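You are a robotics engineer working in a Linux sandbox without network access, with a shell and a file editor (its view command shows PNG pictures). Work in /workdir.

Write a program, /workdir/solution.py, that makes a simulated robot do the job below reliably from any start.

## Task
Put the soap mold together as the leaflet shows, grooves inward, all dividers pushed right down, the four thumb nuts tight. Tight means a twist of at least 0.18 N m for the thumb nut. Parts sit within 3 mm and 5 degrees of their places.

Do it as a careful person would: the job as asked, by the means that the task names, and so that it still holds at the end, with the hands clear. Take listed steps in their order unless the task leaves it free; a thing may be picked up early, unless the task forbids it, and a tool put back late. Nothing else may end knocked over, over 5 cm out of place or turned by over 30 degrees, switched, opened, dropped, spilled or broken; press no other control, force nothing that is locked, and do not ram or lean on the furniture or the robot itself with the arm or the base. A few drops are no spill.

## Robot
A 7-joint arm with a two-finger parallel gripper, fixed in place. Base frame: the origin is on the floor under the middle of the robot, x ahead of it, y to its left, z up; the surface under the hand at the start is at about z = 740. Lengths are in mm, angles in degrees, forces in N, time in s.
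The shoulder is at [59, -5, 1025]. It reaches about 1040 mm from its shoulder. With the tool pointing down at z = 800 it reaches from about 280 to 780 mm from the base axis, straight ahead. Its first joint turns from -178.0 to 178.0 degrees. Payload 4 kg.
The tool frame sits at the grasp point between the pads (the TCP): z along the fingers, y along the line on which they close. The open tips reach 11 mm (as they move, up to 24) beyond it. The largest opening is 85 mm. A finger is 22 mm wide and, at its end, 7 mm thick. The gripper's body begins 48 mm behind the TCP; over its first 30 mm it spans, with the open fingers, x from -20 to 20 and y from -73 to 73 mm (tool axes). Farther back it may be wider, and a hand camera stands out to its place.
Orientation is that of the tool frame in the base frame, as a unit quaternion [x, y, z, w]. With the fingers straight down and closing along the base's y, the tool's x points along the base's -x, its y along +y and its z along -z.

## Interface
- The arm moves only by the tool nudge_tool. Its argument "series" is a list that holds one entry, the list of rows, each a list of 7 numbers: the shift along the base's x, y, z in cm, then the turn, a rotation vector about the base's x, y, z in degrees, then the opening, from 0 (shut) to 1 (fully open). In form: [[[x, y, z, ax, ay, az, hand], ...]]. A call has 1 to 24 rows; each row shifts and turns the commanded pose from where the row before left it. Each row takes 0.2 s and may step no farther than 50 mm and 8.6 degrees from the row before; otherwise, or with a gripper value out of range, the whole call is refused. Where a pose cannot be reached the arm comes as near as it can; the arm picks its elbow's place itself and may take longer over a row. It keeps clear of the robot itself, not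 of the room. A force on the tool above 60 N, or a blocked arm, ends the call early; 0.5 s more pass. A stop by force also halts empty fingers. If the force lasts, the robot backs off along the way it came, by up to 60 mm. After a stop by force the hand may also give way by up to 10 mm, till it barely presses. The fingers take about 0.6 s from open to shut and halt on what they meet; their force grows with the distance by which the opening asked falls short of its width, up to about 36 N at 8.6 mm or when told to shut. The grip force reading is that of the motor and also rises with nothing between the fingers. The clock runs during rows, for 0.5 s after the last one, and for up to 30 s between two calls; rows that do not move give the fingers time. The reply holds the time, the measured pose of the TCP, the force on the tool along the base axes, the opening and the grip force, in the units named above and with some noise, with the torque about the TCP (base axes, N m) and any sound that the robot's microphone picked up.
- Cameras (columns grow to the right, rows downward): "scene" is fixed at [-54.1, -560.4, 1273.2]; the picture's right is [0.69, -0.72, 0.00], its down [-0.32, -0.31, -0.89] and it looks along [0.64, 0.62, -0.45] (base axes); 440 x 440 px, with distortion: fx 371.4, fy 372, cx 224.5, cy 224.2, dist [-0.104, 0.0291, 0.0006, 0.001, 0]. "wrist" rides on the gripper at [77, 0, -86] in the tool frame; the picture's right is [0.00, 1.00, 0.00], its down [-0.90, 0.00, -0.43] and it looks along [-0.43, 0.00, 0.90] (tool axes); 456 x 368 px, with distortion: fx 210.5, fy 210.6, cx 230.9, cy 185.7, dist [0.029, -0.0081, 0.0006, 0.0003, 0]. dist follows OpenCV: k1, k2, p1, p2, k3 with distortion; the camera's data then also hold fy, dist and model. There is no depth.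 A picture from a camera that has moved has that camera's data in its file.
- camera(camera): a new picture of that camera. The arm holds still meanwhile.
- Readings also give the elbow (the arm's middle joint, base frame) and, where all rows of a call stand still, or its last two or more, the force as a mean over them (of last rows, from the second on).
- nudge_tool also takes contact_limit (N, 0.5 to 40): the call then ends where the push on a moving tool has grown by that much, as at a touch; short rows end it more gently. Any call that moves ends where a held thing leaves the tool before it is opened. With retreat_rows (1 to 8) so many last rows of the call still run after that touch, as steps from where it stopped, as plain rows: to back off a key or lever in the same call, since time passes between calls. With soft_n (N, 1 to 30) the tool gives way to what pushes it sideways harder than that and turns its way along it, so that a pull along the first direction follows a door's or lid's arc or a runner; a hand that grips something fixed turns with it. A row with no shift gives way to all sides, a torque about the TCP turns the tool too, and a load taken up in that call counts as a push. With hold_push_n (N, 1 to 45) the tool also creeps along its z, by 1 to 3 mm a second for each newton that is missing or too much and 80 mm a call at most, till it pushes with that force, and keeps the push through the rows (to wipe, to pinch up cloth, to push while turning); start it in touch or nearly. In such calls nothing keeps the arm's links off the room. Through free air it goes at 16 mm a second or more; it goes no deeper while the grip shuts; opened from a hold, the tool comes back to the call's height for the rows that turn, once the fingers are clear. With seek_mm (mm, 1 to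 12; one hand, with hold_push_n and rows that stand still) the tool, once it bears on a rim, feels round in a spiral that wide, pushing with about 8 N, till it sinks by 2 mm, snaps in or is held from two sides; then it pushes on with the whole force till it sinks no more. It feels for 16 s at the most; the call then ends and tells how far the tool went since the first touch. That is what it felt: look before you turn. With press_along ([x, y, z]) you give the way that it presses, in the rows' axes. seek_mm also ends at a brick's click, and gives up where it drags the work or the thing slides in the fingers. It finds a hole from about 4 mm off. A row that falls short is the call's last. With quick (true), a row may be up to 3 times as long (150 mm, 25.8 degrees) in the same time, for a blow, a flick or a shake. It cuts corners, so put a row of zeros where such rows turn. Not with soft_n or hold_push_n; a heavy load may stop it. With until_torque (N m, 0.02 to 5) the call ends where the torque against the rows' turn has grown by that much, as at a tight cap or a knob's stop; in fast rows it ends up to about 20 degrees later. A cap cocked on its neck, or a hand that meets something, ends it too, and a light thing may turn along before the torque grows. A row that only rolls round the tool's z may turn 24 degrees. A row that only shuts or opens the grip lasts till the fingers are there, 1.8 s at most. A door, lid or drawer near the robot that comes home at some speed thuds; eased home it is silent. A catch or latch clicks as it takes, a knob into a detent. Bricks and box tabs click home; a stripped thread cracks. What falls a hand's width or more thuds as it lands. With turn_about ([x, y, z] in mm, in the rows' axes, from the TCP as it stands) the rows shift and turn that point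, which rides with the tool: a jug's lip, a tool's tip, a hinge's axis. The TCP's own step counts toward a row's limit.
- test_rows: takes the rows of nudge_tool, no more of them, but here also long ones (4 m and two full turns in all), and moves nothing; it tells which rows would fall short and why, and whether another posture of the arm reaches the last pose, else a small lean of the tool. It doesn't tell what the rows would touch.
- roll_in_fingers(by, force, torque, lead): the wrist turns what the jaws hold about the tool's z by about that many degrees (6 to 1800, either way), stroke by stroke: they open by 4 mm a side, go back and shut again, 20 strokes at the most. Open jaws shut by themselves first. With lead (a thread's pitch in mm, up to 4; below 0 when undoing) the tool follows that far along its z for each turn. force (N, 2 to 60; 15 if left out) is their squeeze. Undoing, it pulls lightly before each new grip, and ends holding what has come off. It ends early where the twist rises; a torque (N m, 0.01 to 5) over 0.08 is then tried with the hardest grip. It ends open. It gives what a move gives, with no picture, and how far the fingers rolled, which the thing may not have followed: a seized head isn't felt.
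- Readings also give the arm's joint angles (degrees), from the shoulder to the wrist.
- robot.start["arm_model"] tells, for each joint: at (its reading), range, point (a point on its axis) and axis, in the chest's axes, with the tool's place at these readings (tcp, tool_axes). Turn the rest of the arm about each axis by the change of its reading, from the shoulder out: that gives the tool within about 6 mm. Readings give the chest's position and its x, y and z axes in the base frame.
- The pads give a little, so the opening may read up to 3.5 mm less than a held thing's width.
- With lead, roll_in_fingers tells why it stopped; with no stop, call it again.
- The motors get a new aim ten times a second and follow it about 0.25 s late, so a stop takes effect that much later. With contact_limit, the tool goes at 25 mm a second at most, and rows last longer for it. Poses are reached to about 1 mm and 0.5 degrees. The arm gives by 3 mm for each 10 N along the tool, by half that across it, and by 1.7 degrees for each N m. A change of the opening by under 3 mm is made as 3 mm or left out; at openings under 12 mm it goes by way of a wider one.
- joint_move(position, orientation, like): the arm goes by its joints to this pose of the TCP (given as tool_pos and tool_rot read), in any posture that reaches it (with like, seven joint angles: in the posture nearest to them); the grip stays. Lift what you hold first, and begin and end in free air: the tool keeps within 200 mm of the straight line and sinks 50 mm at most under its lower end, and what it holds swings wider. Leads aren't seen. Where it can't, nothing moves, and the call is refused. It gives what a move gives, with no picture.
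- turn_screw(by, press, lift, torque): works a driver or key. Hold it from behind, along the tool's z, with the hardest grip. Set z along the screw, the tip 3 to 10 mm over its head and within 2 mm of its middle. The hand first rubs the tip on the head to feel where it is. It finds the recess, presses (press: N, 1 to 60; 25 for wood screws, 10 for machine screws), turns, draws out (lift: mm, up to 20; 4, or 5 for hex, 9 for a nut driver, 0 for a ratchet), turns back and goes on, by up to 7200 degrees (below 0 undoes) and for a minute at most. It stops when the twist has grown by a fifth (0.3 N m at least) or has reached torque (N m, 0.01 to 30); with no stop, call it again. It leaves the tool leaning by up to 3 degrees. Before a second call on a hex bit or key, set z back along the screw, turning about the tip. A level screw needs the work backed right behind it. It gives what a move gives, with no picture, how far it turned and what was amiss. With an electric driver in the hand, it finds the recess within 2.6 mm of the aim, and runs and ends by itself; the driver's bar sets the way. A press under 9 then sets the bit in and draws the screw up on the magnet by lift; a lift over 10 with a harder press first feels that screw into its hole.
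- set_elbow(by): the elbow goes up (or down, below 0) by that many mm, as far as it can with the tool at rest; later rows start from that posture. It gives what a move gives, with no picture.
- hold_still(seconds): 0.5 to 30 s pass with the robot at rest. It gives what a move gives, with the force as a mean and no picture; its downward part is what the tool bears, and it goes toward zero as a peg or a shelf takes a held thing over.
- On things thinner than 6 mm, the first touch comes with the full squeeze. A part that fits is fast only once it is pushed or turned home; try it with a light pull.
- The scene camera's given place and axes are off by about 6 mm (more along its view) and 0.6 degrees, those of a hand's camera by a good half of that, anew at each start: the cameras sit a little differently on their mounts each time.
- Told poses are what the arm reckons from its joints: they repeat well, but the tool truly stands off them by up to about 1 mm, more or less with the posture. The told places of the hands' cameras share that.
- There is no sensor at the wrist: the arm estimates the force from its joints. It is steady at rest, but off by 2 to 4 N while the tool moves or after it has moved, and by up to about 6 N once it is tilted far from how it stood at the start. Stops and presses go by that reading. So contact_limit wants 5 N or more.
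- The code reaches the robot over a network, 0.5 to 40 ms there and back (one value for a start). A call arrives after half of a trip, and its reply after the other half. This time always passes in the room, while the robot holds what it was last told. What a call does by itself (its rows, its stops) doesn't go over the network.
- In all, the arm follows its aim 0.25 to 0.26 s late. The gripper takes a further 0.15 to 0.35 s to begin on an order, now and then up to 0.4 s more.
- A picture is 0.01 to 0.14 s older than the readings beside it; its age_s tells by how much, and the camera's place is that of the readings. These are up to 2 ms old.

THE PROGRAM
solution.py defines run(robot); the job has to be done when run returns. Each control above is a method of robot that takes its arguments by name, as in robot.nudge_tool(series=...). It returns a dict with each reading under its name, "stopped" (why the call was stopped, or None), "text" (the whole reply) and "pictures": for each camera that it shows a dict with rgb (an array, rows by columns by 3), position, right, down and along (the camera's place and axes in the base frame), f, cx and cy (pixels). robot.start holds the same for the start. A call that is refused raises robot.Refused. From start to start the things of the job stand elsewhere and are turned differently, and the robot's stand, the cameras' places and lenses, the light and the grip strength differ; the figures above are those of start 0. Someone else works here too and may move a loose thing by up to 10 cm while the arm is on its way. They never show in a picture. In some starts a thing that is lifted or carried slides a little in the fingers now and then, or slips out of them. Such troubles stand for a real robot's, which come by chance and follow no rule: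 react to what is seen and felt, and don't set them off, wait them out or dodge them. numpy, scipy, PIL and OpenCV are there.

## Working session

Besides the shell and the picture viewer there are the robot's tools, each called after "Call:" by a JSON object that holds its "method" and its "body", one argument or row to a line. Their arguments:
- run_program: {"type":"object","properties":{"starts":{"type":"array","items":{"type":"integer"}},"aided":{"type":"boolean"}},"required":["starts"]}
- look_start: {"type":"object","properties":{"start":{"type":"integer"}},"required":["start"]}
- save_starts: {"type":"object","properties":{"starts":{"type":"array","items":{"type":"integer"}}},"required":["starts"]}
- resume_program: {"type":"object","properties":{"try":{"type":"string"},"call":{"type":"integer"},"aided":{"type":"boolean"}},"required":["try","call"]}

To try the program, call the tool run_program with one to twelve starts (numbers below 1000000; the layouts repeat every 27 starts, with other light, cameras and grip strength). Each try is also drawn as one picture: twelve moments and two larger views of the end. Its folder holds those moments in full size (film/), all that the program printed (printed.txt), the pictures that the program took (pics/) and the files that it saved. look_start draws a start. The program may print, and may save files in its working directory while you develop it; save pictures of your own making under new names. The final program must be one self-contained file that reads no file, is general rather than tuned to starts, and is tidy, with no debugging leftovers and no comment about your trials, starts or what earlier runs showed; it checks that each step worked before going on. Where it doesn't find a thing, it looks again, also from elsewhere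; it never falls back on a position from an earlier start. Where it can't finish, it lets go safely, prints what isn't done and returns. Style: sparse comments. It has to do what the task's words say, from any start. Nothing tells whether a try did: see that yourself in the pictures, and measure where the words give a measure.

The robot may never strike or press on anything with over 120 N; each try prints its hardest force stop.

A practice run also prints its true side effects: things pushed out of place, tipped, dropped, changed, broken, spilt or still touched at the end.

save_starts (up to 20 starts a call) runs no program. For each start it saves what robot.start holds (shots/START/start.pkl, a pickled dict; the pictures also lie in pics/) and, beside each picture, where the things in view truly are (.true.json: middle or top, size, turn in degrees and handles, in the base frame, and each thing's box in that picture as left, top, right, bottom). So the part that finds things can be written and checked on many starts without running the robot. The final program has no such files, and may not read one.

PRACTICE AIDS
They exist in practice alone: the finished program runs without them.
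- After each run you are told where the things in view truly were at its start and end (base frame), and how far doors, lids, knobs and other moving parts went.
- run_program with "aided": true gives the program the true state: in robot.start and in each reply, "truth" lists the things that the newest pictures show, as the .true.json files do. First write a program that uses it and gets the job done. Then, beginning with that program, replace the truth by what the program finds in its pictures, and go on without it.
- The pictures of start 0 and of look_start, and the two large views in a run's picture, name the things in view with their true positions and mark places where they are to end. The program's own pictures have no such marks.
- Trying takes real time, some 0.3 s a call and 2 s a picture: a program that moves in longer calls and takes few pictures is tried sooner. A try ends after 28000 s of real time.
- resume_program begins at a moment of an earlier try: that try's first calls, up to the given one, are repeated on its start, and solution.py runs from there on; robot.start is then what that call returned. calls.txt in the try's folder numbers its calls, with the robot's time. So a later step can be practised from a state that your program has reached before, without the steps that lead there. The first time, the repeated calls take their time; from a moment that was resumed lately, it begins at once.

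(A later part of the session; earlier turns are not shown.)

```bash
cd /workdir && cat src/50_job.py
```

```text
# ---------------------------------------------------------------- the mold

class Seat:
    """Where a part belongs on the base.

    rims are the heights over that at which its tips, `tip` from its middle, must find an opening; rest is
    a place beside the seat where it can be pressed level; lead keeps a tip off the bottom of its groove.
    """

    def __init__(self, shape, place, rest, rims, tip=0.0, lead=0.0):
        self.shape, self.T, self.rest, self.rims, self.tip, self.lead = shape, flat(*place), rest, rims, tip, lead
        self.part = None


def seats():
    top, both = BASE_H + WALL_H, (-1, 1)
    return ([Seat(SIDE, (0, s * STUD_Y, BASE_H, 90 + 90 * s), (12, 0, STUD_TOP - BASE_H), STUD_STEPS - BASE_H, STUD_X)
             for s in both]
            + [Seat(END, (s * END_X, 0, BASE_H, 90 * s), (0, 13, WALL_H), [WALL_H], END.length / 2, 2.0) for s in both]
            + [Seat(LONG, (0, -s * LONG_Y, BASE_H, 90 + 90 * s), (0, STUD_Y - LONG_Y, WALL_H), [WALL_H], LONG.length / 2, 1.5)
               for s in both]
            + [Seat(CROSS, (s * CROSS_X, 0, BASE_H, 90), (6, 12, WALL_H), [WALL_H], CROSS.length / 2, 0.5) for s in (0, -1, 1)]
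            + [Seat(BATTEN, (s * STUD_X, 0, top, 90), (0, 65 * s, 0), STUD_STEPS - top, STUD_Y) for s in both]
            + [Seat(NUT, (x, y, top + BATTEN_H), (0, -0.45 * y, 0), [NUT_H]) for x, y in (STUDS[i] for i in (0, 3, 1, 2))])


# offsets (along the part, away from the blocked tip; across it) that are tried in turn
GROOVE_FEELERS = [(0, 0), (0.8, 0.5), (0.8, -0.5), (1.8, 0), (1, 2), (1, -2), (2.8, 0.5), (2.2, -2), (2.2, 2), (-1, 0), (3.8, 0)]
HOLE_FEELERS = [(0, 0)] + [(r * np.cos(a), r * np.sin(a)) for r, count, first in ((1.3, 6, 0), (2.4, 6, 0.5), (2.6, 6, 0), (3.6, 12, 0.5))
                           for a in (np.argsort(np.arange(count) % 2, kind='stable') + first) * 2 * np.pi / count]
WIGGLES = [(0, 0)] + [(s * b, s * a) for b, a in ((0, 0.6), (0.7, 0), (0, 1.2), (0.7, 0.9), (0.7, -0.9), (1.4, 0))
                      for s in (1, -1)]
# offsets through which a tip is swung on a rim until it drops in
GROOVE_SWING = [(0.7, 1.3), (-0.7, 1.3), (-0.7, -1.3), (0.7, -1.3)]
HOLE_SWING = [(along, way * across) for along, way in ((0, 1), (1.1, -1), (-1.1, 1)) for across in (-3.5, 0, 3.5)]
THREAD_H = 6.0
TORQUE = 0.3


def headroom(shape):
    """The clearance under a carried part that allows for its sliding down in the fingers."""
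    return min(shape.height, 32) + 12


class Job:
    def __init__(self, robot):
        self.arm, self.seats = Arm(robot), seats()
        self.untested = [s for s in self.seats if s.shape is NUT]
        self.board = self.base = None
        self.held = self.grip = self.full_grip = self.span = self.origin = None
        self.loose, self.views, self.surveys, self.white = [], [], 0, np.ones(3, np.float32)
        self.homes, self.pushes, self.attempt, self.random = {}, [], 0, np.random.default_rng(0)

    @property
    def placed(self):
        return [s.part for s in self.seats if s.part]

    @property
    def scene(self):
        return [self.base] + self.placed + self.loose

    def whim(self):
        """A chance cost, so that a step that failed is not done in the same way again."""
        return self.random.uniform(0, 15 * self.attempt)

    def obstacles(self, but=None):
        return [Part(BOARD, self.board), Part(RACKS, self.board), Part(POSTS, self.base.T)] + [
            p for p in self.scene if p is not but]

    def floor(self, xy):
        """The height of the table, the board or the mold at these places."""
        top = TABLE_Z
        for part in [Part(BOARD, self.board), self.base] + self.placed:
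            local, boxes = apply(inv(part.T), np.insert(xy, 2, 0, -1))[..., None, :2], part.shape.boxes
            over = ((boxes[:, 0, :2] < local) & (local < boxes[:, 1, :2])).all(-1)
            top = np.maximum(top, (over * (part.T[2, 3] + boxes[:, 1, 2])).max(-1))
        return top

    # ------------------------------------------------------------ moving and looking

    def go(self, T, z=TRAVEL_Z):
        """To T, over everything on the table."""
        arm, here = self.arm, self.arm.aimed
        z += 55 * max(abs(here[2, 1]), abs(T[2, 1]))
        if self.held:
            hang = max(A[2, 3] - apply(A @ self.grip, self.held.shape.points)[:, 2].min() for A in (here, T))
            z = max(z, BOARD_Z + STUD_TOP + 20 + hang)
        near = norm((T - here)[:2, 3]) < 15 and norm(difference(here, T)[3:]) < 8
        stop = arm.move(*([] if near else [raised(A, z) for A in (here, T) if A[2, 3] < z - 1]), T)
        if stop == OUT_OF_REACH:
            arm.move(raised(arm.aimed, z + 60))
            arm.unfold(raised(T, z + 60))
            stop = arm.move(T)
        if not stop and norm((arm.T - T)[:3, 3]) > 3:
            log('   LAG', difference(arm.T, T))  #DBG
            arm.follow([T] * 3)
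            arm.aimed = arm.T
            stop = arm.move(T)
        if stop:
            raise Trouble('the arm was stopped on its way')
        self.check_held()

    def look_at(self, point, eye_z=1000.0):
        if self.board is not None:
            point = apply(self.board, np.clip(apply(inv(self.board), point), (-480, -250, 0), (540, 130, 100)))
        if self.held:
            self.go(vantage(point, eye_z + 70, self.arm.mount, (10, 0)))
        else:
            self.arm.asked = FULL_OPENING
            self.go(vantage(point, eye_z, self.arm.mount))
        return self.look()

    def look(self):
        view = self.arm.look()
        view.soft *= self.white
        if self.held:
            self.held.T = view.hand @ self.grip
            view.carried = [Part(self.held.shape, self.held.T)]
        keep_view(view)  #DBG
        return view

    def spot_base(self):
        """The base's rough pose, and the views that it took."""
        self.arm.unfold(aim((500, 80, 1020), 0, 25))
        views = []
        for y in (None, -150, 330):
            views.append(self.look() if y is None else self.look_at(np.array([650, y, BOARD_Z]), 1120))
            bases = [Part(BASE, flat(x, y, BOARD_Z, yaw - 180))
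                     for x, y, yaw in Plan(views, BASE, BOARD_Z + BASE_H, WORK_AREA).rectangles(*LINER, 3)]
            for base in bases:
                fit(views, [base], (10, 10, 6, 0.5, 0.5, 5), view_error=FIXED)
                log('    cand', describe(base))  #DBG
            base = max(bases, key=lambda p: p.support, default=None)
            if base and base.support > 0.5:
                return Part(BASE, flat(*base.T[:2, 3], BOARD_Z, yaw_of(base.T))), views
        raise Trouble('the base is not in sight')

    def find_base(self):
        """Finds the base, and corrects the camera's mount and colours on it."""
        for _ in range(3):
            rough, views = self.spot_base()
            for offset, side, lean in (((-90, -170, 930), 0, 15), ((-30, -50, 895), 100, 0), ((-100, 0, 900), 0, 30),
                                       ((-40, 0, 885), 0, 0), ((-30, 50, 895), -100, 0), ((-90, 170, 930), 0, 15)):
                self.go(raised(aim(rough.T[:3, 3] * [1, 1, 0] + offset, side, lean), 0), 880)
                views.append(self.look())
            before = self.arm.mount.copy()  #DBG
            self.base = calibrate(views, rough)
            log('base', describe(self.base), 'mount', untwist(inv(before) @ self.arm.mount))  #DBG
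            if self.base.support > 0.5:
                break
        if self.base.support < 0.35:
            raise Trouble('the base could not be measured')
        self.base.T = flat(*self.base.T[:3, 3], yaw_of(self.base.T))
        liner = apply(self.base.T, [(x, y, BASE_H) for x in (-70, 0, 70) for y in (-50, 0, 50)])
        self.white = 220 / np.median(np.vstack([v.colours(liner, []) for v in views]), axis=0).astype(np.float32)
        for view in views:
            view.soft *= self.white
        self.views = views

    def missing(self, shape):
        return sum(s.shape is shape and not s.part for s in self.seats) - sum(p.shape is shape for p in self.loose)

    def survey(self):
        """Looks over the whole table, each time from other places, for the parts that are missing."""
        anchor = flat(*apply(self.base.T, (0, -35, 0))[:2], BOARD_Z, -90) if self.board is None else self.board
        dx, dy = ((0, 0), (45, 60), (-45, -50), (0, 100))[self.surveys % 4]
        views = [] if self.surveys else self.views
        self.surveys += 1
        for x, y in ((215, 0), (410, 30), (110, -135), (-110, -135), (-235, -40), (-400, 30), (-260, 70)):
            views.append(self.look_at(apply(anchor, (x + dx, y + dy, 20)), 1040))
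        if self.surveys > 1:
            views += self.mold_views()
        for shape in (END, LONG, CROSS, SIDE, BATTEN, NUT):
            if shape is SIDE and self.board is None:
                self.board = self.board_under_racks()
                if self.board is None:
                    return
            if self.missing(shape) > 0:
                props = self.obstacles() if self.surveys > 1 and self.board is not None else ()
                self.loose += find(shape, views, self.table_area(), self.scene, self.floor, self.missing(shape), props)
        for p in self.loose:  #DBG
            log('  loose', describe(p))  #DBG

    def find_dropped(self, shape, T):
        """Looks for a part that left the fingers at T; a board that lies flat is taken to point the same way."""
        views = [self.look_at(np.r_[T[:2, 3] + offset, 770], 1030) for offset in ((0, -60), (50, 0), (0, 60), (-50, 0))]
        found = find(shape, views, self.table_area(T[:3, 3], 220), self.scene, self.floor, 1, self.obstacles())
        for part in found:
            if shape in (SIDE, END) and abs(part.T[2, 2]) < 0.1 and part.T[:3, 0] @ T[:3, 0] < 0:
                part.T = part.T @ about_middle(shape, 180 * Y)
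        self.loose += found
        log('  DROPPED', T[:3, 3], *map(describe, found))  #DBG

    def table_area(self, point=SHOULDER, reach=1000):
        """The part of the table that lies within this reach of a point."""
        if self.board is None:
            return WORK_AREA
        corners = np.sort(apply(self.board, [(x, y, 0) for x in TABLE_AREA[::2] for y in TABLE_AREA[1::2]])[:, :2], axis=0)
        low, high = corners[:2].mean(0), corners[2:].mean(0)
        return np.clip(around(np.clip(point[:2], low, high), reach), [*low, *low], [*high, *high])

    def board_under_racks(self):
        boards = [flat(*p.T[:2, 3], BOARD_Z, wrap(2 * yaw_of(p.T)) / 2 - 90) @ flat(-slot, 0, 0)
                  for p in self.loose for slot in RACK_SLOTS[p.shape.name]]

        def misfit(T):
            return sum(min(20, *(norm(apply(T, (x, 0, 0))[:2] - p.T[:2, 3]) for x in RACK_SLOTS[p.shape.name]))
                       for p in self.loose)
        return min(boards, key=misfit) if len(self.loose) > 2 else None

    def shift_mold(self, T):
        change = flat(*T[:2, 3], BOARD_Z, yaw_of(T)) @ inv(self.base.T)
        for part in [self.base] + self.placed:
            part.T = change @ part.T

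    def drawn_mold(self):
        """The mold so far as one rigid part, with everything exactly in its seat."""
        return merged([self.base] + [Part(s.shape, self.base.T @ s.T) for s in self.seats if s.part])

    def track_mold(self, views, start=None):
        """Corrects the mold's pose as a whole; tells whether the views bear it out."""
        mold = self.drawn_mold()
        if start is not None:
            mold.T = start
        fit(views, [mold], (5, 5, 0.1, 0.05, 0.05, 2), self.loose, (4, 2.5, 1.5, 1.5))
        log('  track', describe(mold), 'moved', untwist(inv(self.base.T) @ mold.T))  #DBG
        if mold.support > 0.5:
            self.shift_mold(mold.T)
        return mold.support > 0.5

    def search_mold(self, views):
        """Finds the mold anew, by its liner or by the top of a side."""
        area, starts = around(self.base.T[:2, 3], 240), []
        if self.seats[0].part:
            for x, y, yaw in Plan(views, SIDE, BOARD_Z + BASE_H + WALL_H, area).rectangles(SIDE.length, SIDE.width, 4):
                starts += [flat(x, y, BOARD_Z, yaw - 180) @ flat(0, s * STUD_Y, 0) for s in (-1, 1)]
        for x, y, yaw in Plan(views, BASE, BOARD_Z + BASE_H, area).rectangles(*LINER, 2):
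            starts.append(flat(x, y, BOARD_Z, yaw - 180))
        molds = [Part(self.drawn_mold().shape, T) for T in starts]
        for mold in molds:
            fit(views, [mold], (10, 10, 0.5, 0.05, 0.05, 4), reaches=(6, 4, 2.5, 1.5), view_error=FIXED)
            log('    cand', describe(mold))  #DBG
        return bool(molds) and self.track_mold(views, max(molds, key=lambda p: p.support).T)

    def mold_views(self, spread=60, eye_z=1000):
        points = [apply(self.base.T, (x, -10, 60)) for x in (-spread, spread)]
        return [self.look_at(p, eye_z) for p in sorted(points, key=lambda p: norm(p - self.arm.aimed[:3, 3]))]

    def check_mold(self):
        """Measures the mold and each part in it."""
        for spread, eye_z in ((60, 1000), (130, 1060), (30, 1120)):
            views = self.mold_views(spread, eye_z)
            if self.track_mold(views):
                break
            if self.search_mold(views):
                views = self.mold_views()
                if self.track_mold(views):
                    break
        else:
            raise Trouble('the mold is not in sight')
        for seat in self.seats:
            if seat.part:
                seat.part.T = self.base.T @ seat.T
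        fit(views, [self.base] + self.placed, [(1, 1, 0.1, 0, 0, 0.3)] + [
            (1, 0.7, 1.5, 0.7, 0.5 * (p.shape is not NUT), 0.3 * (p.shape is not NUT)) for p in self.placed],
            self.loose, (3, 2, 1.5, 1.5))
        log('   base', describe(self.base))  #DBG
        log('   high', *['%.1f/%.2f' % (self.excess(s), s.part.support) for s in self.seats if s.part])  #DBG
        return views

    def excess(self, seat):
        """How far the higher tip of a placed part stands above its seat."""
        T = inv(self.base.T @ seat.T) @ seat.part.T
        return T[2, 3] + abs(T[2, 0]) * seat.shape.length / 2

    def mold_stayed(self, view):
        mold = merged([self.base] + self.placed)
        fit([view], [mold], (5, 5, 0.1, 0.05, 0.05, 2), self.loose, view_error=2 * VIEW_ERROR)
        moved = untwist(inv(self.base.T) @ mold.T)
        log('  stayed', describe(mold), 'moved', moved)  #DBG
        return mold.support > 0.4 and norm(moved[:2]) < 3.5 and abs(moved[5]) < 1

    def mold_lies(self, view):
        """Whether the mold is seen to lie flat on the board."""
        molds = [merged([self.base] + self.placed) for _ in range(2)]
        for mold, reaches in zip(molds, ((4, 2.5, 1.5), (12, 9, 6, 4, 2.5, 1.5))):
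            fit([view], [mold], (8, 8, 15, 5, 5, 2), self.loose, reaches, FIXED)
        mold = max(molds, key=lambda p: p.support)
        log('  lies', describe(mold))  #DBG
        return mold.support > 0.48 and (tilt_of(mold.T) < 2 or mold.T[2, 3] < BOARD_Z + 3)
< truncated lines 293-806 >
...g + away * (seat.lead if i == first else 2 * seat.lead + shove), across[i])
                for back, aside in GROOVE_FEELERS if seat.lead else HOLE_FEELERS[:None if rim == seat.rims[0] else 13]:
                    heights[i] = rim + 2
                    lifted = hand()
                    along, across[i] = centre[0] + back * away, centre[1] + aside
                    if passes(i, rim, [lifted]):
                        break
                else:
                    return False
            along -= (seat.lead + shove / 2) * away
            if not any(sinks(rim, rock) for rock in ((0, 3.5) if rim > seat.rims[-1] else (0,))):
                return False
        centre = (along, across.copy())
        for back, aside in WIGGLES if seat.shape is CROSS else WIGGLES[:4]:
            heights[:] = self.height_over(goal) + 2 * bool(back or aside)
            along, across = centre[0] + back, centre[1] + aside
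            arm.follow([hand()] * 2)
            heights[:] = -4
            arm.move(hand(), step=3, contact_limit=11)
            log('    sink', (back, aside), 'level %.1f' % self.height_over(goal), 'lag', self.lags(tip), 'F', arm.force)  #DBG
            if self.height_over(goal) < 3:
                arm.move(shifted(arm.T, -Z * 10), step=3)
                log('    press', 'level %.1f' % self.height_over(goal), 'lag', self.lags(tip), 'F', arm.force)  #DBG
                if self.height_over(goal) < 1.5:
                    return True
        return False

    def feel_on(self, seat, goal):
        """Feels the held nut over the stud's tip and down to the thread; tells whether it went."""
        arm, rim = self.arm, seat.rims[0]

        def hand(offset, height):
            return goal @ flat(*offset, height) @ inv(self.grip)

        last = (0, 0)
        arm.move(shifted(arm.aimed, Z * (rim + 4 - self.height_over(goal))), hand(last, rim + 4), step=15)
        for offset in HOLE_FEELERS:
            arm.follow([hand(last, rim + 2)] + [hand(offset, rim + z) for z in (2, 2, -1, -4)])
            last = offset
            log('    feel nut', np.array(offset), 'level %.1f' % self.height_over(goal), 'F', arm.force)  #DBG
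            if self.height_over(goal) < rim - 2.2:
                arm.move(hand(offset, THREAD_H - 3), step=2)
                log('    thread', 'level %.1f' % self.height_over(goal), 'F', arm.force)  #DBG
                if self.height_over(goal) < THREAD_H + 2:
                    return True
        return False

    def shake_down(self, goal):
        """Nudges a part that hangs on the studs to and fro between open fingers; tells whether it slid down."""
        arm = self.arm
        arm.move(arm.T)
        for along in (1.2, -2.4, 1.2, 0):
            arm.grip(self.span + 4)
            sweep = np.linspace(3, 6.5, 21) * np.sin(np.arange(21) * np.pi / 4)
            arm.follow([shifted(arm.aimed, goal[:3, 1] * aside) for aside in sweep])
            if self.held.shape is BATTEN:
                return True
            arm.grip(0)
            log('   SHAKE', arm.opening)  #DBG
            if arm.opening < self.span - 5:
                return True
            arm.slide(goal[:3, 0] * along)
        return False

    def withdraw(self, seat, goal):
        """Lifts the held part straight out of its seat; tells whether it came away without the mold."""
        arm, low, rise = self.arm, self.arm.T, seat.rims[0] + 25 - self.height_over(goal)
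        for sway in (0, 1.5, 3):
            steps = np.linspace(0, rise, int(abs(rise) / (3 if sway else 8)) + 2)
            arm.follow([shifted(low, Z * z + goal[:3, 1] * sway * np.sin(z / 2)) for z in steps])
            if seat.shape is NUT or self.mold_lies(self.look_with_part()):
                return True
            log('   HOOKED')  #DBG
            arm.move(shifted(low, -Z * 2), step=5)
        return False

    def insert(self, seat, like):
        """Brings the held part into its seat, a nut only on to its thread; gives the seat's pose.

        A part that has stuck on its way down is left there, to be pressed home.
        """
        for attempt in range(4):
            level = attempt > 0 and seat.shape in (END, CROSS) and self.straighten()
            goal = self.hover(seat, like)
            first = (attempt + ((goal @ inv(self.grip))[:3, 0] @ goal[:3, 0] < 0)) % 2
            shove = attempt * (seat.shape in (END, LONG))
            felt = level or self.settle(self.rest_of(seat, goal))
            if felt and (self.feel_on(seat, goal) if seat.shape is NUT else self.feel_in(seat, goal, int(first), shove)):
                return goal
            log('   FAILED', truth_of(TRUE_NAME[seat.shape], self.held.T[:3, 3]), 'mine', middle(self.held))  #DBG
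            self.check_held()
            on_studs = felt and len(seat.rims) > 1 and self.height_over(goal) < seat.rims[1] + 4
            if on_studs and self.shake_down(goal) or not self.withdraw(seat, goal):
                return goal
            self.check_mold()
        raise Trouble(f'the {seat.shape.name} does not go in')

    def press_down(self, seat):
        """Presses on a placed part with the fingertips; gives how far it still stands above its seat."""
        arm, shape, excess = self.arm, seat.shape, []
        arm.asked = 0.0
        for x in (0,) if shape is NUT else (-0.3 * shape.length, 0.3 * shape.length):
            top = apply(self.base.T @ seat.T, (x, 0, shape.height))
            T = aim(top + Z * (tip_length(0) - 1), heading(top))
            self.go(raised(shifted(T, Z * 30), 0), 890)
            arm.move(shifted(T, -Z * 5), step=5, contact_limit=10)
            arm.slide(-Z * 8, step=3)
            excess.append(arm.T[2, 3] - T[2, 3])
            arm.slide(Z * 35)
        log('  PRESS', shape.name, np.array(excess))  #DBG
        return max(excess)

    def verify(self, newest):
        """Presses down whatever looks high; the newest part counts as loose again if it stays so or faces out."""
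        views, part, fault = self.check_mold(), newest.part, None
        for seat in self.seats:
            if seat.part and seat.shape is not NUT and (
                    self.excess(seat) > 2 or part.support < 0.5 if seat is newest else self.excess(seat) > 3.5):
                if self.press_down(seat) > 2 and seat is newest:
                    fault = 'is not right down'
        if (part.shape.notches and facing(part, views, self.scene) < 0
                and facing(part, views + self.mold_views(110, 985), self.scene) < -0.06):
            part.T, fault = part.T @ HALF_TURN, 'has its grooves outward'
        if fault:
            self.loose.append(part)
            newest.part = None
            raise Trouble(f'the {part.shape.name} {fault}')

    # ------------------------------------------------------------ nuts

    def nut_hand(self, seat, height, roll=0.0):
        """The hand around a nut that is this high over its seat, with the fingertips clear of the batten."""
        p = np.r_[seat.part.T[:2, 3], (self.base.T @ seat.T)[2, 3] + height + 6 + tip_length(NUT.width) - 1]
        return aim(p, heading(p - SHOULDER) + roll)

    def cinch(self, seat, height):
        """Turns a nut on with the hardest grip; tells whether it became so tight that the pads slipped.

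        The fingers part as they climb a corner of the nut, which takes about twice the twist asked for.
        """
        arm, openings, slipped = self.arm, [], 0
        arm.move(self.nut_hand(seat, height, 75))
        arm.grip(0)
        if arm.opening < NUT.width - 6:
            seat.part = None
            raise Dropped('a nut is not on its stud')
        while len(openings) < 30 and slipped < 7 and not arm.spin(-5):
            openings.append(arm.opening)
            slipped += bool(slipped or arm.opening > min(openings) + 1.15)
        log('  cinch', slipped, openings, 'yaw', self.look() and truth_of('thumb nut', seat.part.T[:3, 3]))  #DBG
        arm.grip(NUT.width + 10)
        return slipped == 7

    def screw(self, seat, height, loose=True):
        """Runs the nut between the fingers down from this height; tells whether it came tight at the bottom."""
        arm, tight = self.arm, False
        for _ in range(8):
            if loose:
                rolled, stop = arm.roll(720, TORQUE)
                height -= rolled / 360
                loose = not stop and height > 0.05
                arm.slide(Z * (self.nut_hand(seat, max(0.0, height)) - arm.aimed)[2, 3])
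            else:
                tight = self.cinch(seat, max(0.0, height))
                if tight or height < -2:
                    break
                height, loose = height - 0.4, True
        log('  screwed', height, tight)  #DBG
        arm.move(raised(arm.aimed, arm.aimed[2, 3] + 40), step=20)
        return tight and height < 1.5

    def tighten(self, seat):
        """Feels whether a nut is on its stud, right down and tight, and makes it so."""
        arm = self.arm
        for attempt in range(4):
            height = max(0.0, self.press_down(seat))
            arm.asked = NUT.width + 14
            T = self.nut_hand(seat, height)
            self.go(shifted(T, Z * 25), 890)
            if arm.move(T, step=8, contact_limit=10):
                raise Trouble('the fingers met something beside a nut')
            if attempt > 1 and height > 2:
                height -= arm.roll(-432, 2 * TORQUE)[0] / 360
            if self.screw(seat, height, attempt > 1):
                return
        raise Trouble('a nut does not come tight')

    # ------------------------------------------------------------ steps

    def next_loose(self, seat):
        """The part to take for this seat: first what lies on the mold, then what has fallen and can be raised."""
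        goal = self.base.T @ seat.T

        def rank(part):
            clear = (np.abs(apply(inv(self.base.T), core(part))[:, :2]) > (160, 115)).any(1).all()
            flipped = part.shape is END and part.T[:3, 0] @ goal[:3, 0] < 0
            return clear, fallen(part) != bool(self.seats[0].part), flipped, norm((part.T - goal)[:3, 3]) + 5 * self.whim()

        for looks in range(4):
            parts = [p for p in self.loose if p.shape is seat.shape]
            if parts and self.board is not None and (looks or self.missing(seat.shape) <= 0):
                return min(parts, key=rank)
            if looks < 3:
                self.survey()
        raise Trouble(f'no {seat.shape.name} is in sight')

    def fetch(self, seat):
        """Picks up a part for this seat; gives the pose in which it is to go there."""
        part, goal = self.next_loose(seat), self.base.T @ seat.T
        for _ in range(6):
            part, views = self.inspect(part)
            if part.shape is NUT:
                G, way = self.plan_nut_grasp(part), goal
            else:
                G, way = self.plan_grasp(part, top_grasps(part.shape),
                                         [goal] if part.shape in (SIDE, END) else [goal, goal @ HALF_TURN])
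            if not G:
                self.ready(part, views, goal[:3, 3])
                part = part if self.seats[0].part else self.next_loose(seat)
                continue
            log('  plan', untwist(G.hand @ inv(aim((0, 0, 0)))), G.opening)  #DBG
            self.pick(part, views, G)
            if part.shape is not NUT or unrest(self.grip, 0) < 2.5:
                return way
            self.put_back()
        raise Trouble(f'the {seat.shape.name} cannot be taken')

    def fill(self, seat):
        if self.seats[0].part:
            self.bring_near()
        goal = self.insert(seat, self.fetch(seat))
        if seat.shape is NUT:
            seat.part, self.held = self.held, None
            seat.part.T = goal
            keep_job(self, 'nut')  #DBG
            if not self.screw(seat, THREAD_H):
                self.check_mold()
                self.tighten(seat)
        else:
            seat.part = self.release()
            seat.part.T = goal
        self.verify(seat)

    def free_hand(self):
        """Lays down what is held and lifts the hand clear."""
        arm = self.arm
        if self.held:
            self.put_back()
        arm.grip(max(arm.asked, arm.opening + 10))
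        arm.move(raised(arm.aimed, TRAVEL_Z), step=20)

    def recover(self, trouble):
        """Frees the hand and looks for what has fallen; fallen parts that keep failing are looked for anew."""
        lost, self.held = (self.held, None) if isinstance(trouble, Dropped) else (None, self.held)
        last = lost and self.arm.T @ self.grip
        self.free_hand()
        self.check_mold()
        if lost:
            self.find_dropped(lost.shape, last)
        elif self.attempt in (3, 5):
            self.loose = [p for p in self.loose if not fallen(p)]

    def assemble(self):
        """Fills the seats in their order and then goes over the nuts once more."""
        troubles, trouble = Counter(), None
        while self.untested:
            seat = next((s for s in self.seats if not s.part), self.untested[0])
            log('=== seat', self.seats.index(seat), seat.shape.name, 'call', self.arm.robot.calls, self.arm.reading['joint angles'])  #DBG
            keep_job(self, '%d_%d' % (self.seats.index(seat), self.arm.robot.calls))  #DBG
            self.attempt = troubles[seat]
            try:
                if trouble:
                    self.recover(trouble)
                    trouble = None
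                if seat.part:
                    self.bring_near()
                    self.tighten(seat)
                    self.check_mold()
                    self.untested.remove(seat)
                else:
                    self.fill(seat)
            except (Trouble, ValueError) as error:
                log('RETRY', error, '' if isinstance(error, Trouble) else traceback.format_exc())  #DBG
                trouble, troubles[seat] = error, self.attempt + 1
                if self.attempt > 6:
                    raise

    def give_up(self):
        """Lets go: on a free place if it can, else on whatever is underneath."""
        try:
            self.free_hand()
        except Trouble:
            if self.held:
                self.arm.slide(Z * (TABLE_Z - self.arm.aimed[2, 3]), step=5, contact_limit=7)
            self.held = None
            self.free_hand()

    def undone(self):
        empty = Counter(s.shape.name for s in self.seats if not s.part)
        return [f'{count} x {name} to put in' for name, count in empty.items()] + [f'{len(self.untested)} x nut to make tight']


def run(robot):
    robot = Spy(robot)  #DBG
    job = Job(robot)
    try:
        job.find_base()
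        job.survey()
        job.assemble()
        print('The mold is assembled and its four nuts are tight.')
    except Exception as error:
        log('TROUBLE', traceback.format_exc())  #DBG
        print(f'Stopped: {error}. Not done: {", ".join(job.undone())}.')
        with suppress(Exception):
            job.give_up()
```

```bash
cd /workdir && sed -n 290,560p src/50_job.py
```

```text
        mold = max(molds, key=lambda p: p.support)
        log('  lies', describe(mold))  #DBG
        return mold.support > 0.48 and (tilt_of(mold.T) < 2 or mold.T[2, 3] < BOARD_Z + 3)

    def inspect(self, part):
        """Measures a loose part from close by; it may have been moved."""
        self.loose.remove(part)
        shape = part.shape
        for eye_z in (985, 985, 1060, 985):
            along, across = (turn(Z * yaw_of(part.T)) * (0.15 * shape.length, 35, 0)).T[:2]
            if shape is NUT:
                along, across = X * 15, Y * 50
            points = [middle(part) + s * (along + across) for s in (-1, 1)]
            views = [self.look_at(p, eye_z) for p in sorted(points, key=lambda p: norm(p - self.arm.aimed[:3, 3]))]
            near = refine(part, views, self.scene, self.floor)
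            props = self.obstacles() if fallen(part) else ()
            trust = near.support * poise(near, props)
            log('  near', describe(near), poise(near, props))  #DBG
            if trust < 0.75:
                others = find(shape, views, self.table_area(middle(part), 140), self.scene, self.floor, 1, props)
                near = others[0] if others and others[0].support > trust + 0.05 else near
            if shape is not NUT and 0.3 < near.support < 0.9:
                near = slid(near, views, self.scene)
                log('  slid', describe(near))  #DBG
            if credible(near, self.scene):
                settled, part = norm(middle(near) - middle(part)) < 40 and eye_z < 1000, near
                if settled and part.support * poise(part, props) > 0.52:
                    self.loose.append(part)
                    self.level(part, views)
                    return part, views
        raise Trouble(f'the {shape.name} is not where it was')

    def rested(self, batten, views, aside):
        """A batten fitted as it would rest on what is under it, if it lay about this much farther to its side."""
        sole = np.array(list(product(np.linspace(-101, 101, 35), np.linspace(-16, 16, 17), [0])))
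        scene, views = [p for p in self.scene if p is not batten], [copy(v) for v in views]
        for shift, reaches in ((aside / 2, (6, 4, 2.5)), (0, (4, 2.5)), (0, (2.5, 1.5, 1.5))):
            T = flat(*middle(batten)[:2], 0, yaw_of(batten.T)) @ flat(0, shift, 0)
            floor = self.floor(apply(T, sole + Y * aside / 2)[:, :2])
            pitch, roll, z = linprog(Z, -(sole + Z), -floor, bounds=(None, None)).x
            batten = Part(BATTEN, T @ pose(Z * z, turn(np.degrees([roll, -pitch, 0]))))
            batten.slack = (4, 4, 0.3, 0.5, 0.2, 2)
            fit(views, [batten], batten.slack, scene, reaches)
        return batten

    def level(self, part, views):
        """Measures a part that stands squarely on the board or the table, or a batten at rest, with that known."""
        floor = self.floor(middle(part)[:2])
        if part.shape is BATTEN:
            rested = max((self.rested(part, views, aside) for aside in (0, -5, 5, -10, 10)), key=lambda p: p.support)
            log('  rested', describe(rested))  #DBG
            if rested.support > max(0.68, part.support - 0.1):
                part.T, part.slack = rested.T, rested.slack
        elif tilt_of(part.T) < (8 if part.shape is NUT else 2) and abs(part.T[2, 3] - floor) < 3.5:
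            part.T = flat(*middle(part)[:2], floor, yaw_of(part.T))
            part.slack = (4, 4, 0.3, 0.05, 0.05, 2 * (part.shape is not NUT))
        if part.shape.notches and not fallen(part) and facing(part, views, self.scene) < 0:
            part.T = part.T @ HALF_TURN
        fit(views, [part], part.slack, self.scene, (2.5, 1.5, 1.5))
        log('  level', describe(part), part.slack[2])  #DBG

    # ------------------------------------------------------------ picking and laying down

    def has_room(self, hand):
        """Whether the hand and the wrist stay over the table."""
        ends = apply(inv(self.board), apply(hand, [(0, 0, 0), (0, 0, -WRIST_TO_TCP)]))
        return (ends[:, 0] - (35, 55)).min() > TABLE_AREA[0] and (ends[:, :2] < TABLE_AREA[2:]).all()

    def plan_grasp(self, part, grasps, goals=()):
        """The best of these grasps that is clear and also serves at one of the goals, and that goal."""
        options = []
        for G, goal in product(grasps, goals or [None]):
            ends = [part.T @ G.hand] + ([goal @ G.squared] if goals else [])
            if all(reachable(shifted(T, Z * z)) for T, top in zip(ends, (45, 90)) for z in (0, top)) and self.has_room(ends[0]):
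                strain = sum(0.1 * abs(lean_and_roll(T)[1]) + max(0, norm(wrist_of(T)) - 705) for T in ends)
                options.append((G.cost + strain + self.whim(), G, goal))
        others, studs = self.obstacles(part), [Part(POSTS, self.base.T)]
        for _, G, goal in sorted(options, key=lambda o: o[0]):
            hand, span = part.T @ G.hand, span_of(part.shape, G.squared)
            if goals and (clearance(goal @ G.squared, span + 12, studs) < 4 if goal[2, 2] > 0.5
                          else clearance(goal @ G.squared, span + 12, others) < 2):
                continue
            for opening in G.opening + np.array([16, 9]):
                way = [(hand, o) for o in np.linspace(opening, span, 3)]
                if fallen(part) or abs(hand[2, 1]) > 0.1:
                    out = way_out(part, hand)
                    way += [(shifted(hand, 22 * out), opening)] + [(shifted(hand, 45 * out + Z * z), max(opening, 50)) for z in (0, 40)]
                if all(clearance(T, o, others) > 0.7 for T, o in way):
                    return G._replace(opening=opening), goal
        return None, None

    def rack_places(self, shape):
        return [self.homes[shape], self.homes[shape] @ HALF_TURN] if shape in self.homes else []

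    def perches(self, part):
        """Poses flat across the near side's top from which a part can be taken by its faces."""
        studs = apply(self.base.T, [(x, y, BASE_H + WALL_H + 2) for x, y in STUDS])
        for x, yaw in product((80, 40, 0), (60, -60, 90, -90)):
            perch = Part(part.shape, self.base.T @ flat(np.copysign(x, yaw), -STUD_Y, BASE_H + WALL_H, yaw) @ laid_flat(part))
            if gap(studs, perch).min() > 11 and self.plan_grasp(perch, face_grasps(perch), self.rack_places(part.shape))[0]:
                yield perch.T

    def plan_nut_grasp(self, nut):
        """A grasp from which the nut can be turned upright, or halfway there."""
        axis, options = nut.T[:3, 2], []
        ways = range(-90, 91, 15) if abs(axis[2]) > 0.99 else heading(axis) + np.array([0, 180])
        for way, lean in product(ways, NUT_LEANS):
            cost = min(unrest(inv(aim((0, 0, 0), way, lean)) @ nut.T, then) for then in NUT_LEANS) + 0.8 * abs(lean)
            for opening, depth in product((42, 37), (9, 6, 4.5, 3, 1.5)):
                T = nut_grasp(nut, way, lean, depth)
                if reachable(T) and reachable(shifted(T, Z * 45)) and self.has_room(T):
                    fit_cost = 0.1 * abs(wrap(way)) + 3 * abs(depth - 6 - abs(lean) / 15) - opening
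                    options.append((cost + fit_cost + self.whim() / 3, T, opening))
        others = self.obstacles(nut)
        for room, (_, T, opening) in product((1.7, 0.7), sorted(options, key=lambda o: o[0])):
            if clearance(T, opening, others) > room:
                along = unit(np.cross(axis, T[:3, 1]))
                nut.T = pose(nut.T[:3, 3], np.c_[along, np.cross(axis, along), axis])
                nut.slack = nut.slack if axis[2] > 0.99 else (2, 2, 2, 2, 2, 0)
                return Grasp(inv(nut.T) @ T, inv(nut.T) @ T, opening, 0)
        return None

    def pick(self, part, views, G):
        arm, shape = self.arm, part.shape
        out, span = way_out(part, part.T @ G.hand), span_of(shape, G.squared)
        by_edges, exact = abs(G.squared[2, 1]) > 0.5, np.allclose(G.hand, G.squared) and not fallen(part)
        arm.asked = max(G.opening, 50)
        self.go(shifted(part.T @ G.hand, 45 * out))
        view, again = self.look(), Part(shape, part.T)
        fit([view], [again], (2, 2, 0.5, 0.2, 0.2, 0.5), [p for p in self.scene if p is not part], (4, 2.5, 1.5), FIXED)
        log('  above', describe(again))  #DBG
        if again.support < min(0.5, 0.6 * part.support) and not fallen(part):
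            raise Trouble(f'the {shape.name} is not where it was')
        fit(views + [view], [part], part.slack, self.scene, (3, 2, 1.5))
        part.T = arm.T @ inv(view.hand) @ part.T
        log('  found', describe(part))  #DBG
        arm.grip(G.opening)
        goal = part.T @ G.hand
        blocked = arm.move(shifted(goal, 36 * out), goal, step=12, contact_limit=12)
        if not blocked:
            if by_edges and arm.slide(-6 * out, step=3, contact_limit=6):
                arm.slide(1.5 * out)
            arm.grip(0)
        rep(arm, '  gripped', goal)  #DBG
        if blocked or not span - 4.2 < arm.opening < (span + 2.2 if exact else G.opening - 5):
            arm.grip(G.opening)
            arm.move(shifted(goal, 45 * out), step=15)
            raise Trouble(f'the fingers did not get hold of the {shape.name}')
        self.loose.remove(part)
        self.held, self.origin, self.full_grip, self.span = part, part.T, inv(G.squared), span
        if shape.name in RACK_SLOTS and not fallen(part) and part.T[2, 3] < BOARD_Z + 4:
            self.homes[shape] = flat(*part.T[:2, 3], BOARD_Z, yaw_of(part.T))
        # the pads square the part and set it in the middle; only in their plane is it as it was seen
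        self.grip = twist(untwist(inv(arm.T) @ goal) * (1, 0, 1, 0, 1, 0)) @ self.full_grip
        arm.slide(Z * 45, step=15)
        self.check_held()
        if abs(arm.T[2, 1]) > 0.1 and shape not in (BATTEN, NUT) and not by_edges:
            self.go(raised(flat(*part.T[:2, 3], TRAVEL_Z, yaw_of(part.T)) @ G.squared, 0))

    def check_held(self):
        if self.held and self.arm.opening < max(1.5, self.span - 5):
            raise Dropped('a part slipped out of the fingers')

    def release(self, rise=50):
        arm, part = self.arm, self.held
        arm.slide(Z * max(0.0, arm.T[2, 3] - arm.aimed[2, 3] - 1))
        part.T, self.held = arm.T @ self.grip, None
        arm.grip(arm.opening + 12)
        arm.move(raised(arm.aimed, arm.aimed[2, 3] + rise), step=20)
        return part

    def free_places(self, shape, near, others):
        """Poses on the board with room for this shape and the fingers, the best first."""
        deep = int(170 - max(30, 0.4 * shape.length))
        spots = apply(self.board, [(x, y, 0) for x in range(-410, 411, 10) for y in range(-deep, min(deep, 100) + 1, 10)])
        spine = np.linspace(-0.5, 0.5, 9)[:, None] * (shape.length - shape.width) * self.board[:3, 1] + Z * 8
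        room = np.min([gap(spots[:, None] + spine, p).min(1) + 10 * (p.shape is RACKS)
                       for p in others if p.shape is not BOARD], axis=0) - shape.width / 2
        cost = np.linalg.norm(spots - near, axis=1) + 40 * np.maximum(0, 35 - room)
        return [flat(*spots[i], yaw_of(self.board) + 90) for i in np.argsort(cost) if room[i] > 12]

    def lay_down(self, place, slot=None):
        """Lowers the held part on to a place, or feels it into a rack's slot."""
        arm, shape = self.arm, self.held.shape
        self.go(shifted(place, Z * headroom(shape)) @ inv(self.grip))
        if not (slot and self.feel_in(slot, place, 0)):
            arm.slide(-Z * (self.height_over(place) + 6), step=5, contact_limit=7)
        rep(arm, '  laid down', place @ inv(self.grip))  #DBG
        part = self.release(headroom(shape) + 6)
        part.T = place
        self.loose.append(part)

    def handiest(self, places):
        """Of these poses for the held part, the one that suits the wrist best."""
        return min(places, key=lambda T: (not reachable(T @ inv(self.grip)), abs(lean_and_roll(T @ inv(self.grip))[1])))

    def put_back(self, near=None, keep_clear=()):
        """Frees the hand: the held part goes back to its rack, or on to a free place."""
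        shape, near = self.held.shape, self.origin[:3, 3] if near is None else near
        if shape is not NUT and abs(self.grip[1, 2]) > 0.5:
            return self.lay_down(self.origin)
        if shape in self.homes:
            self.straighten()
            return self.lay_down(self.handiest(self.rack_places(shape)), Seat(shape, (0, 0, 0), None, [RAIL_H], 64))
        turns, others = [pose(), HALF_TURN], self.obstacles() + list(keep_clear)
        if shape is NUT:
            hand = aim((0, 0, 0), 0, min(NUT_LEANS, key=lambda lean: unrest(self.grip, lean)))
            nut = hand @ self.grip
            lowest = min(apply(nut, NUT.points)[:, 2].min(),
                         apply(hand, [(x, 0, tip_length(NUT.width)) for x in (-11, 11)])[:, 2].min() - 1)
            nut = shifted(nut, -np.r_[apply(nut, Z * NUT_H / 2)[:2], lowest])
            turns = [flat(0, 0, 0, way) @ nut for way in (0, 40, -40)]
            log('  lay nut', tilt_of(nut), tilt_of(hand))  #DBG
        for place in self.free_places(shape, near, others):
            for T in (place @ R for R in turns):
                hand = T @ inv(self.grip)
                if (all(reachable(shifted(hand, Z * z), 705) for z in (0, 110))
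                        and clearance(shifted(hand, Z * 4), shape.width + 12, others) > 3):
                    return self.lay_down(T)
        self.lay_down(self.origin)

    def graspable(self, part):
        if part.shape is NUT:
            return bool(self.plan_nut_grasp(part))
        grasps = list(top_grasps(part.shape)) if part.shape is BATTEN or not fallen(part) else list(edge_grasps(part))
        return bool(self.plan_grasp(part, grasps if part.shape is BATTEN else [*grasps, *face_grasps(part)])[0])

    def mold_hand(self):
        """The hand around the near side, between the dividers."""
        hands = [self.seats[0].part.T @ grasp(SIDE, CROSS_X / 2, side, 0, 22) for side in (0, 180)]
        return min(hands, key=lambda T: abs(lean_and_roll(T)[1]))

    def way_apart(self, part):
        """A short shift of the mold, in its own frame, that leaves room to grasp a board beside it; may be None."""
        start, fixed = self.base.T, [Part(RACKS, self.board)] + [p for p in self.loose if p.shape is not NUT]
        if (part.shape is NUT or not self.seats[0].part or self.floor(middle(part)[:2]) > BOARD_Z
                or clearance(self.mold_hand(), SIDE.width + 18, [part]) < 2):
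            return None
        for length, way in product((25, 45, 65), (-Y, -X, X)):
            self.shift_mold(start @ pose(length * way))
            rim = apply(self.base.T, BASE.points)
            free = (apply(inv(self.board), rim)[:, 1].min() > -185 and all(gap(rim, p).min() > 3 for p in fixed)
                    and self.graspable(part))
            self.shift_mold(start)
            if free:
                return length * way
        return None

    def plan_push(self, part):
        """The shut hand behind the part, and a shift that makes the part graspable, or else freer and nearer."""
        others, start, options = self.obstacles(part), part.T, []
        for angle, aside in product(range(0, 360, 45 if part.shape is NUT else 90), (0, 0.35, -0.35)):
            if aside and (angle % 180 == 0 or part.shape is NUT):
                continue
            frame = flat(*middle(part)[:2], 0, yaw_of(start) + angle) @ flat(0, aside * part.shape.length, 0)
            points = apply(inv(frame) @ start, part.shape.points)
            points = points[np.abs(points[:, 1]) < 25]
            rear = points[points[:, 0] < points[:, 0].min() + 3]
            tip = apply(frame, (rear[:, 0].min() - 16, 0, rear[:, 2].min() + 2))
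            cost = 150 * abs(aside) + 120 * sum(norm(tip - earlier) < 12 for earlier in self.pushes)
            tips = [aim(tip, yaw_of(frame) + side, lean) for lean in (0, 20, 35) for side in (0, 90, 180, 270)]
            hands = [shifted(T, Z * FINGER_HALF_WIDTH * abs(T[2, 0])) @ flat(0, 0, -tip_length(0)) for T in tips]
            for length in (15, 30, 50, 75, 100) + ((140, 190, 250) if angle % 180 == 0 else ()):
                way = frame[:3, 0] * (length + 15)
                hands = [T for T in hands if all(reachable(shifted(T, by)) and clearance(shifted(T, by + 3 * Z), 0, others) > 1.5
                                                 for by in (0 * Z, 45 * Z, way / 2, way)) and self.has_room(shifted(T, way))]
                moved = Part(part.shape, shifted(start, frame[:3, 0] * length))
                if not hands or any(overlap(moved, p) for p in others) or apply(inv(self.board), core(moved))[:, 1].min() < -180:
                    break
                part.T = moved.T
                done, part.T = self.graspable(part), start
```

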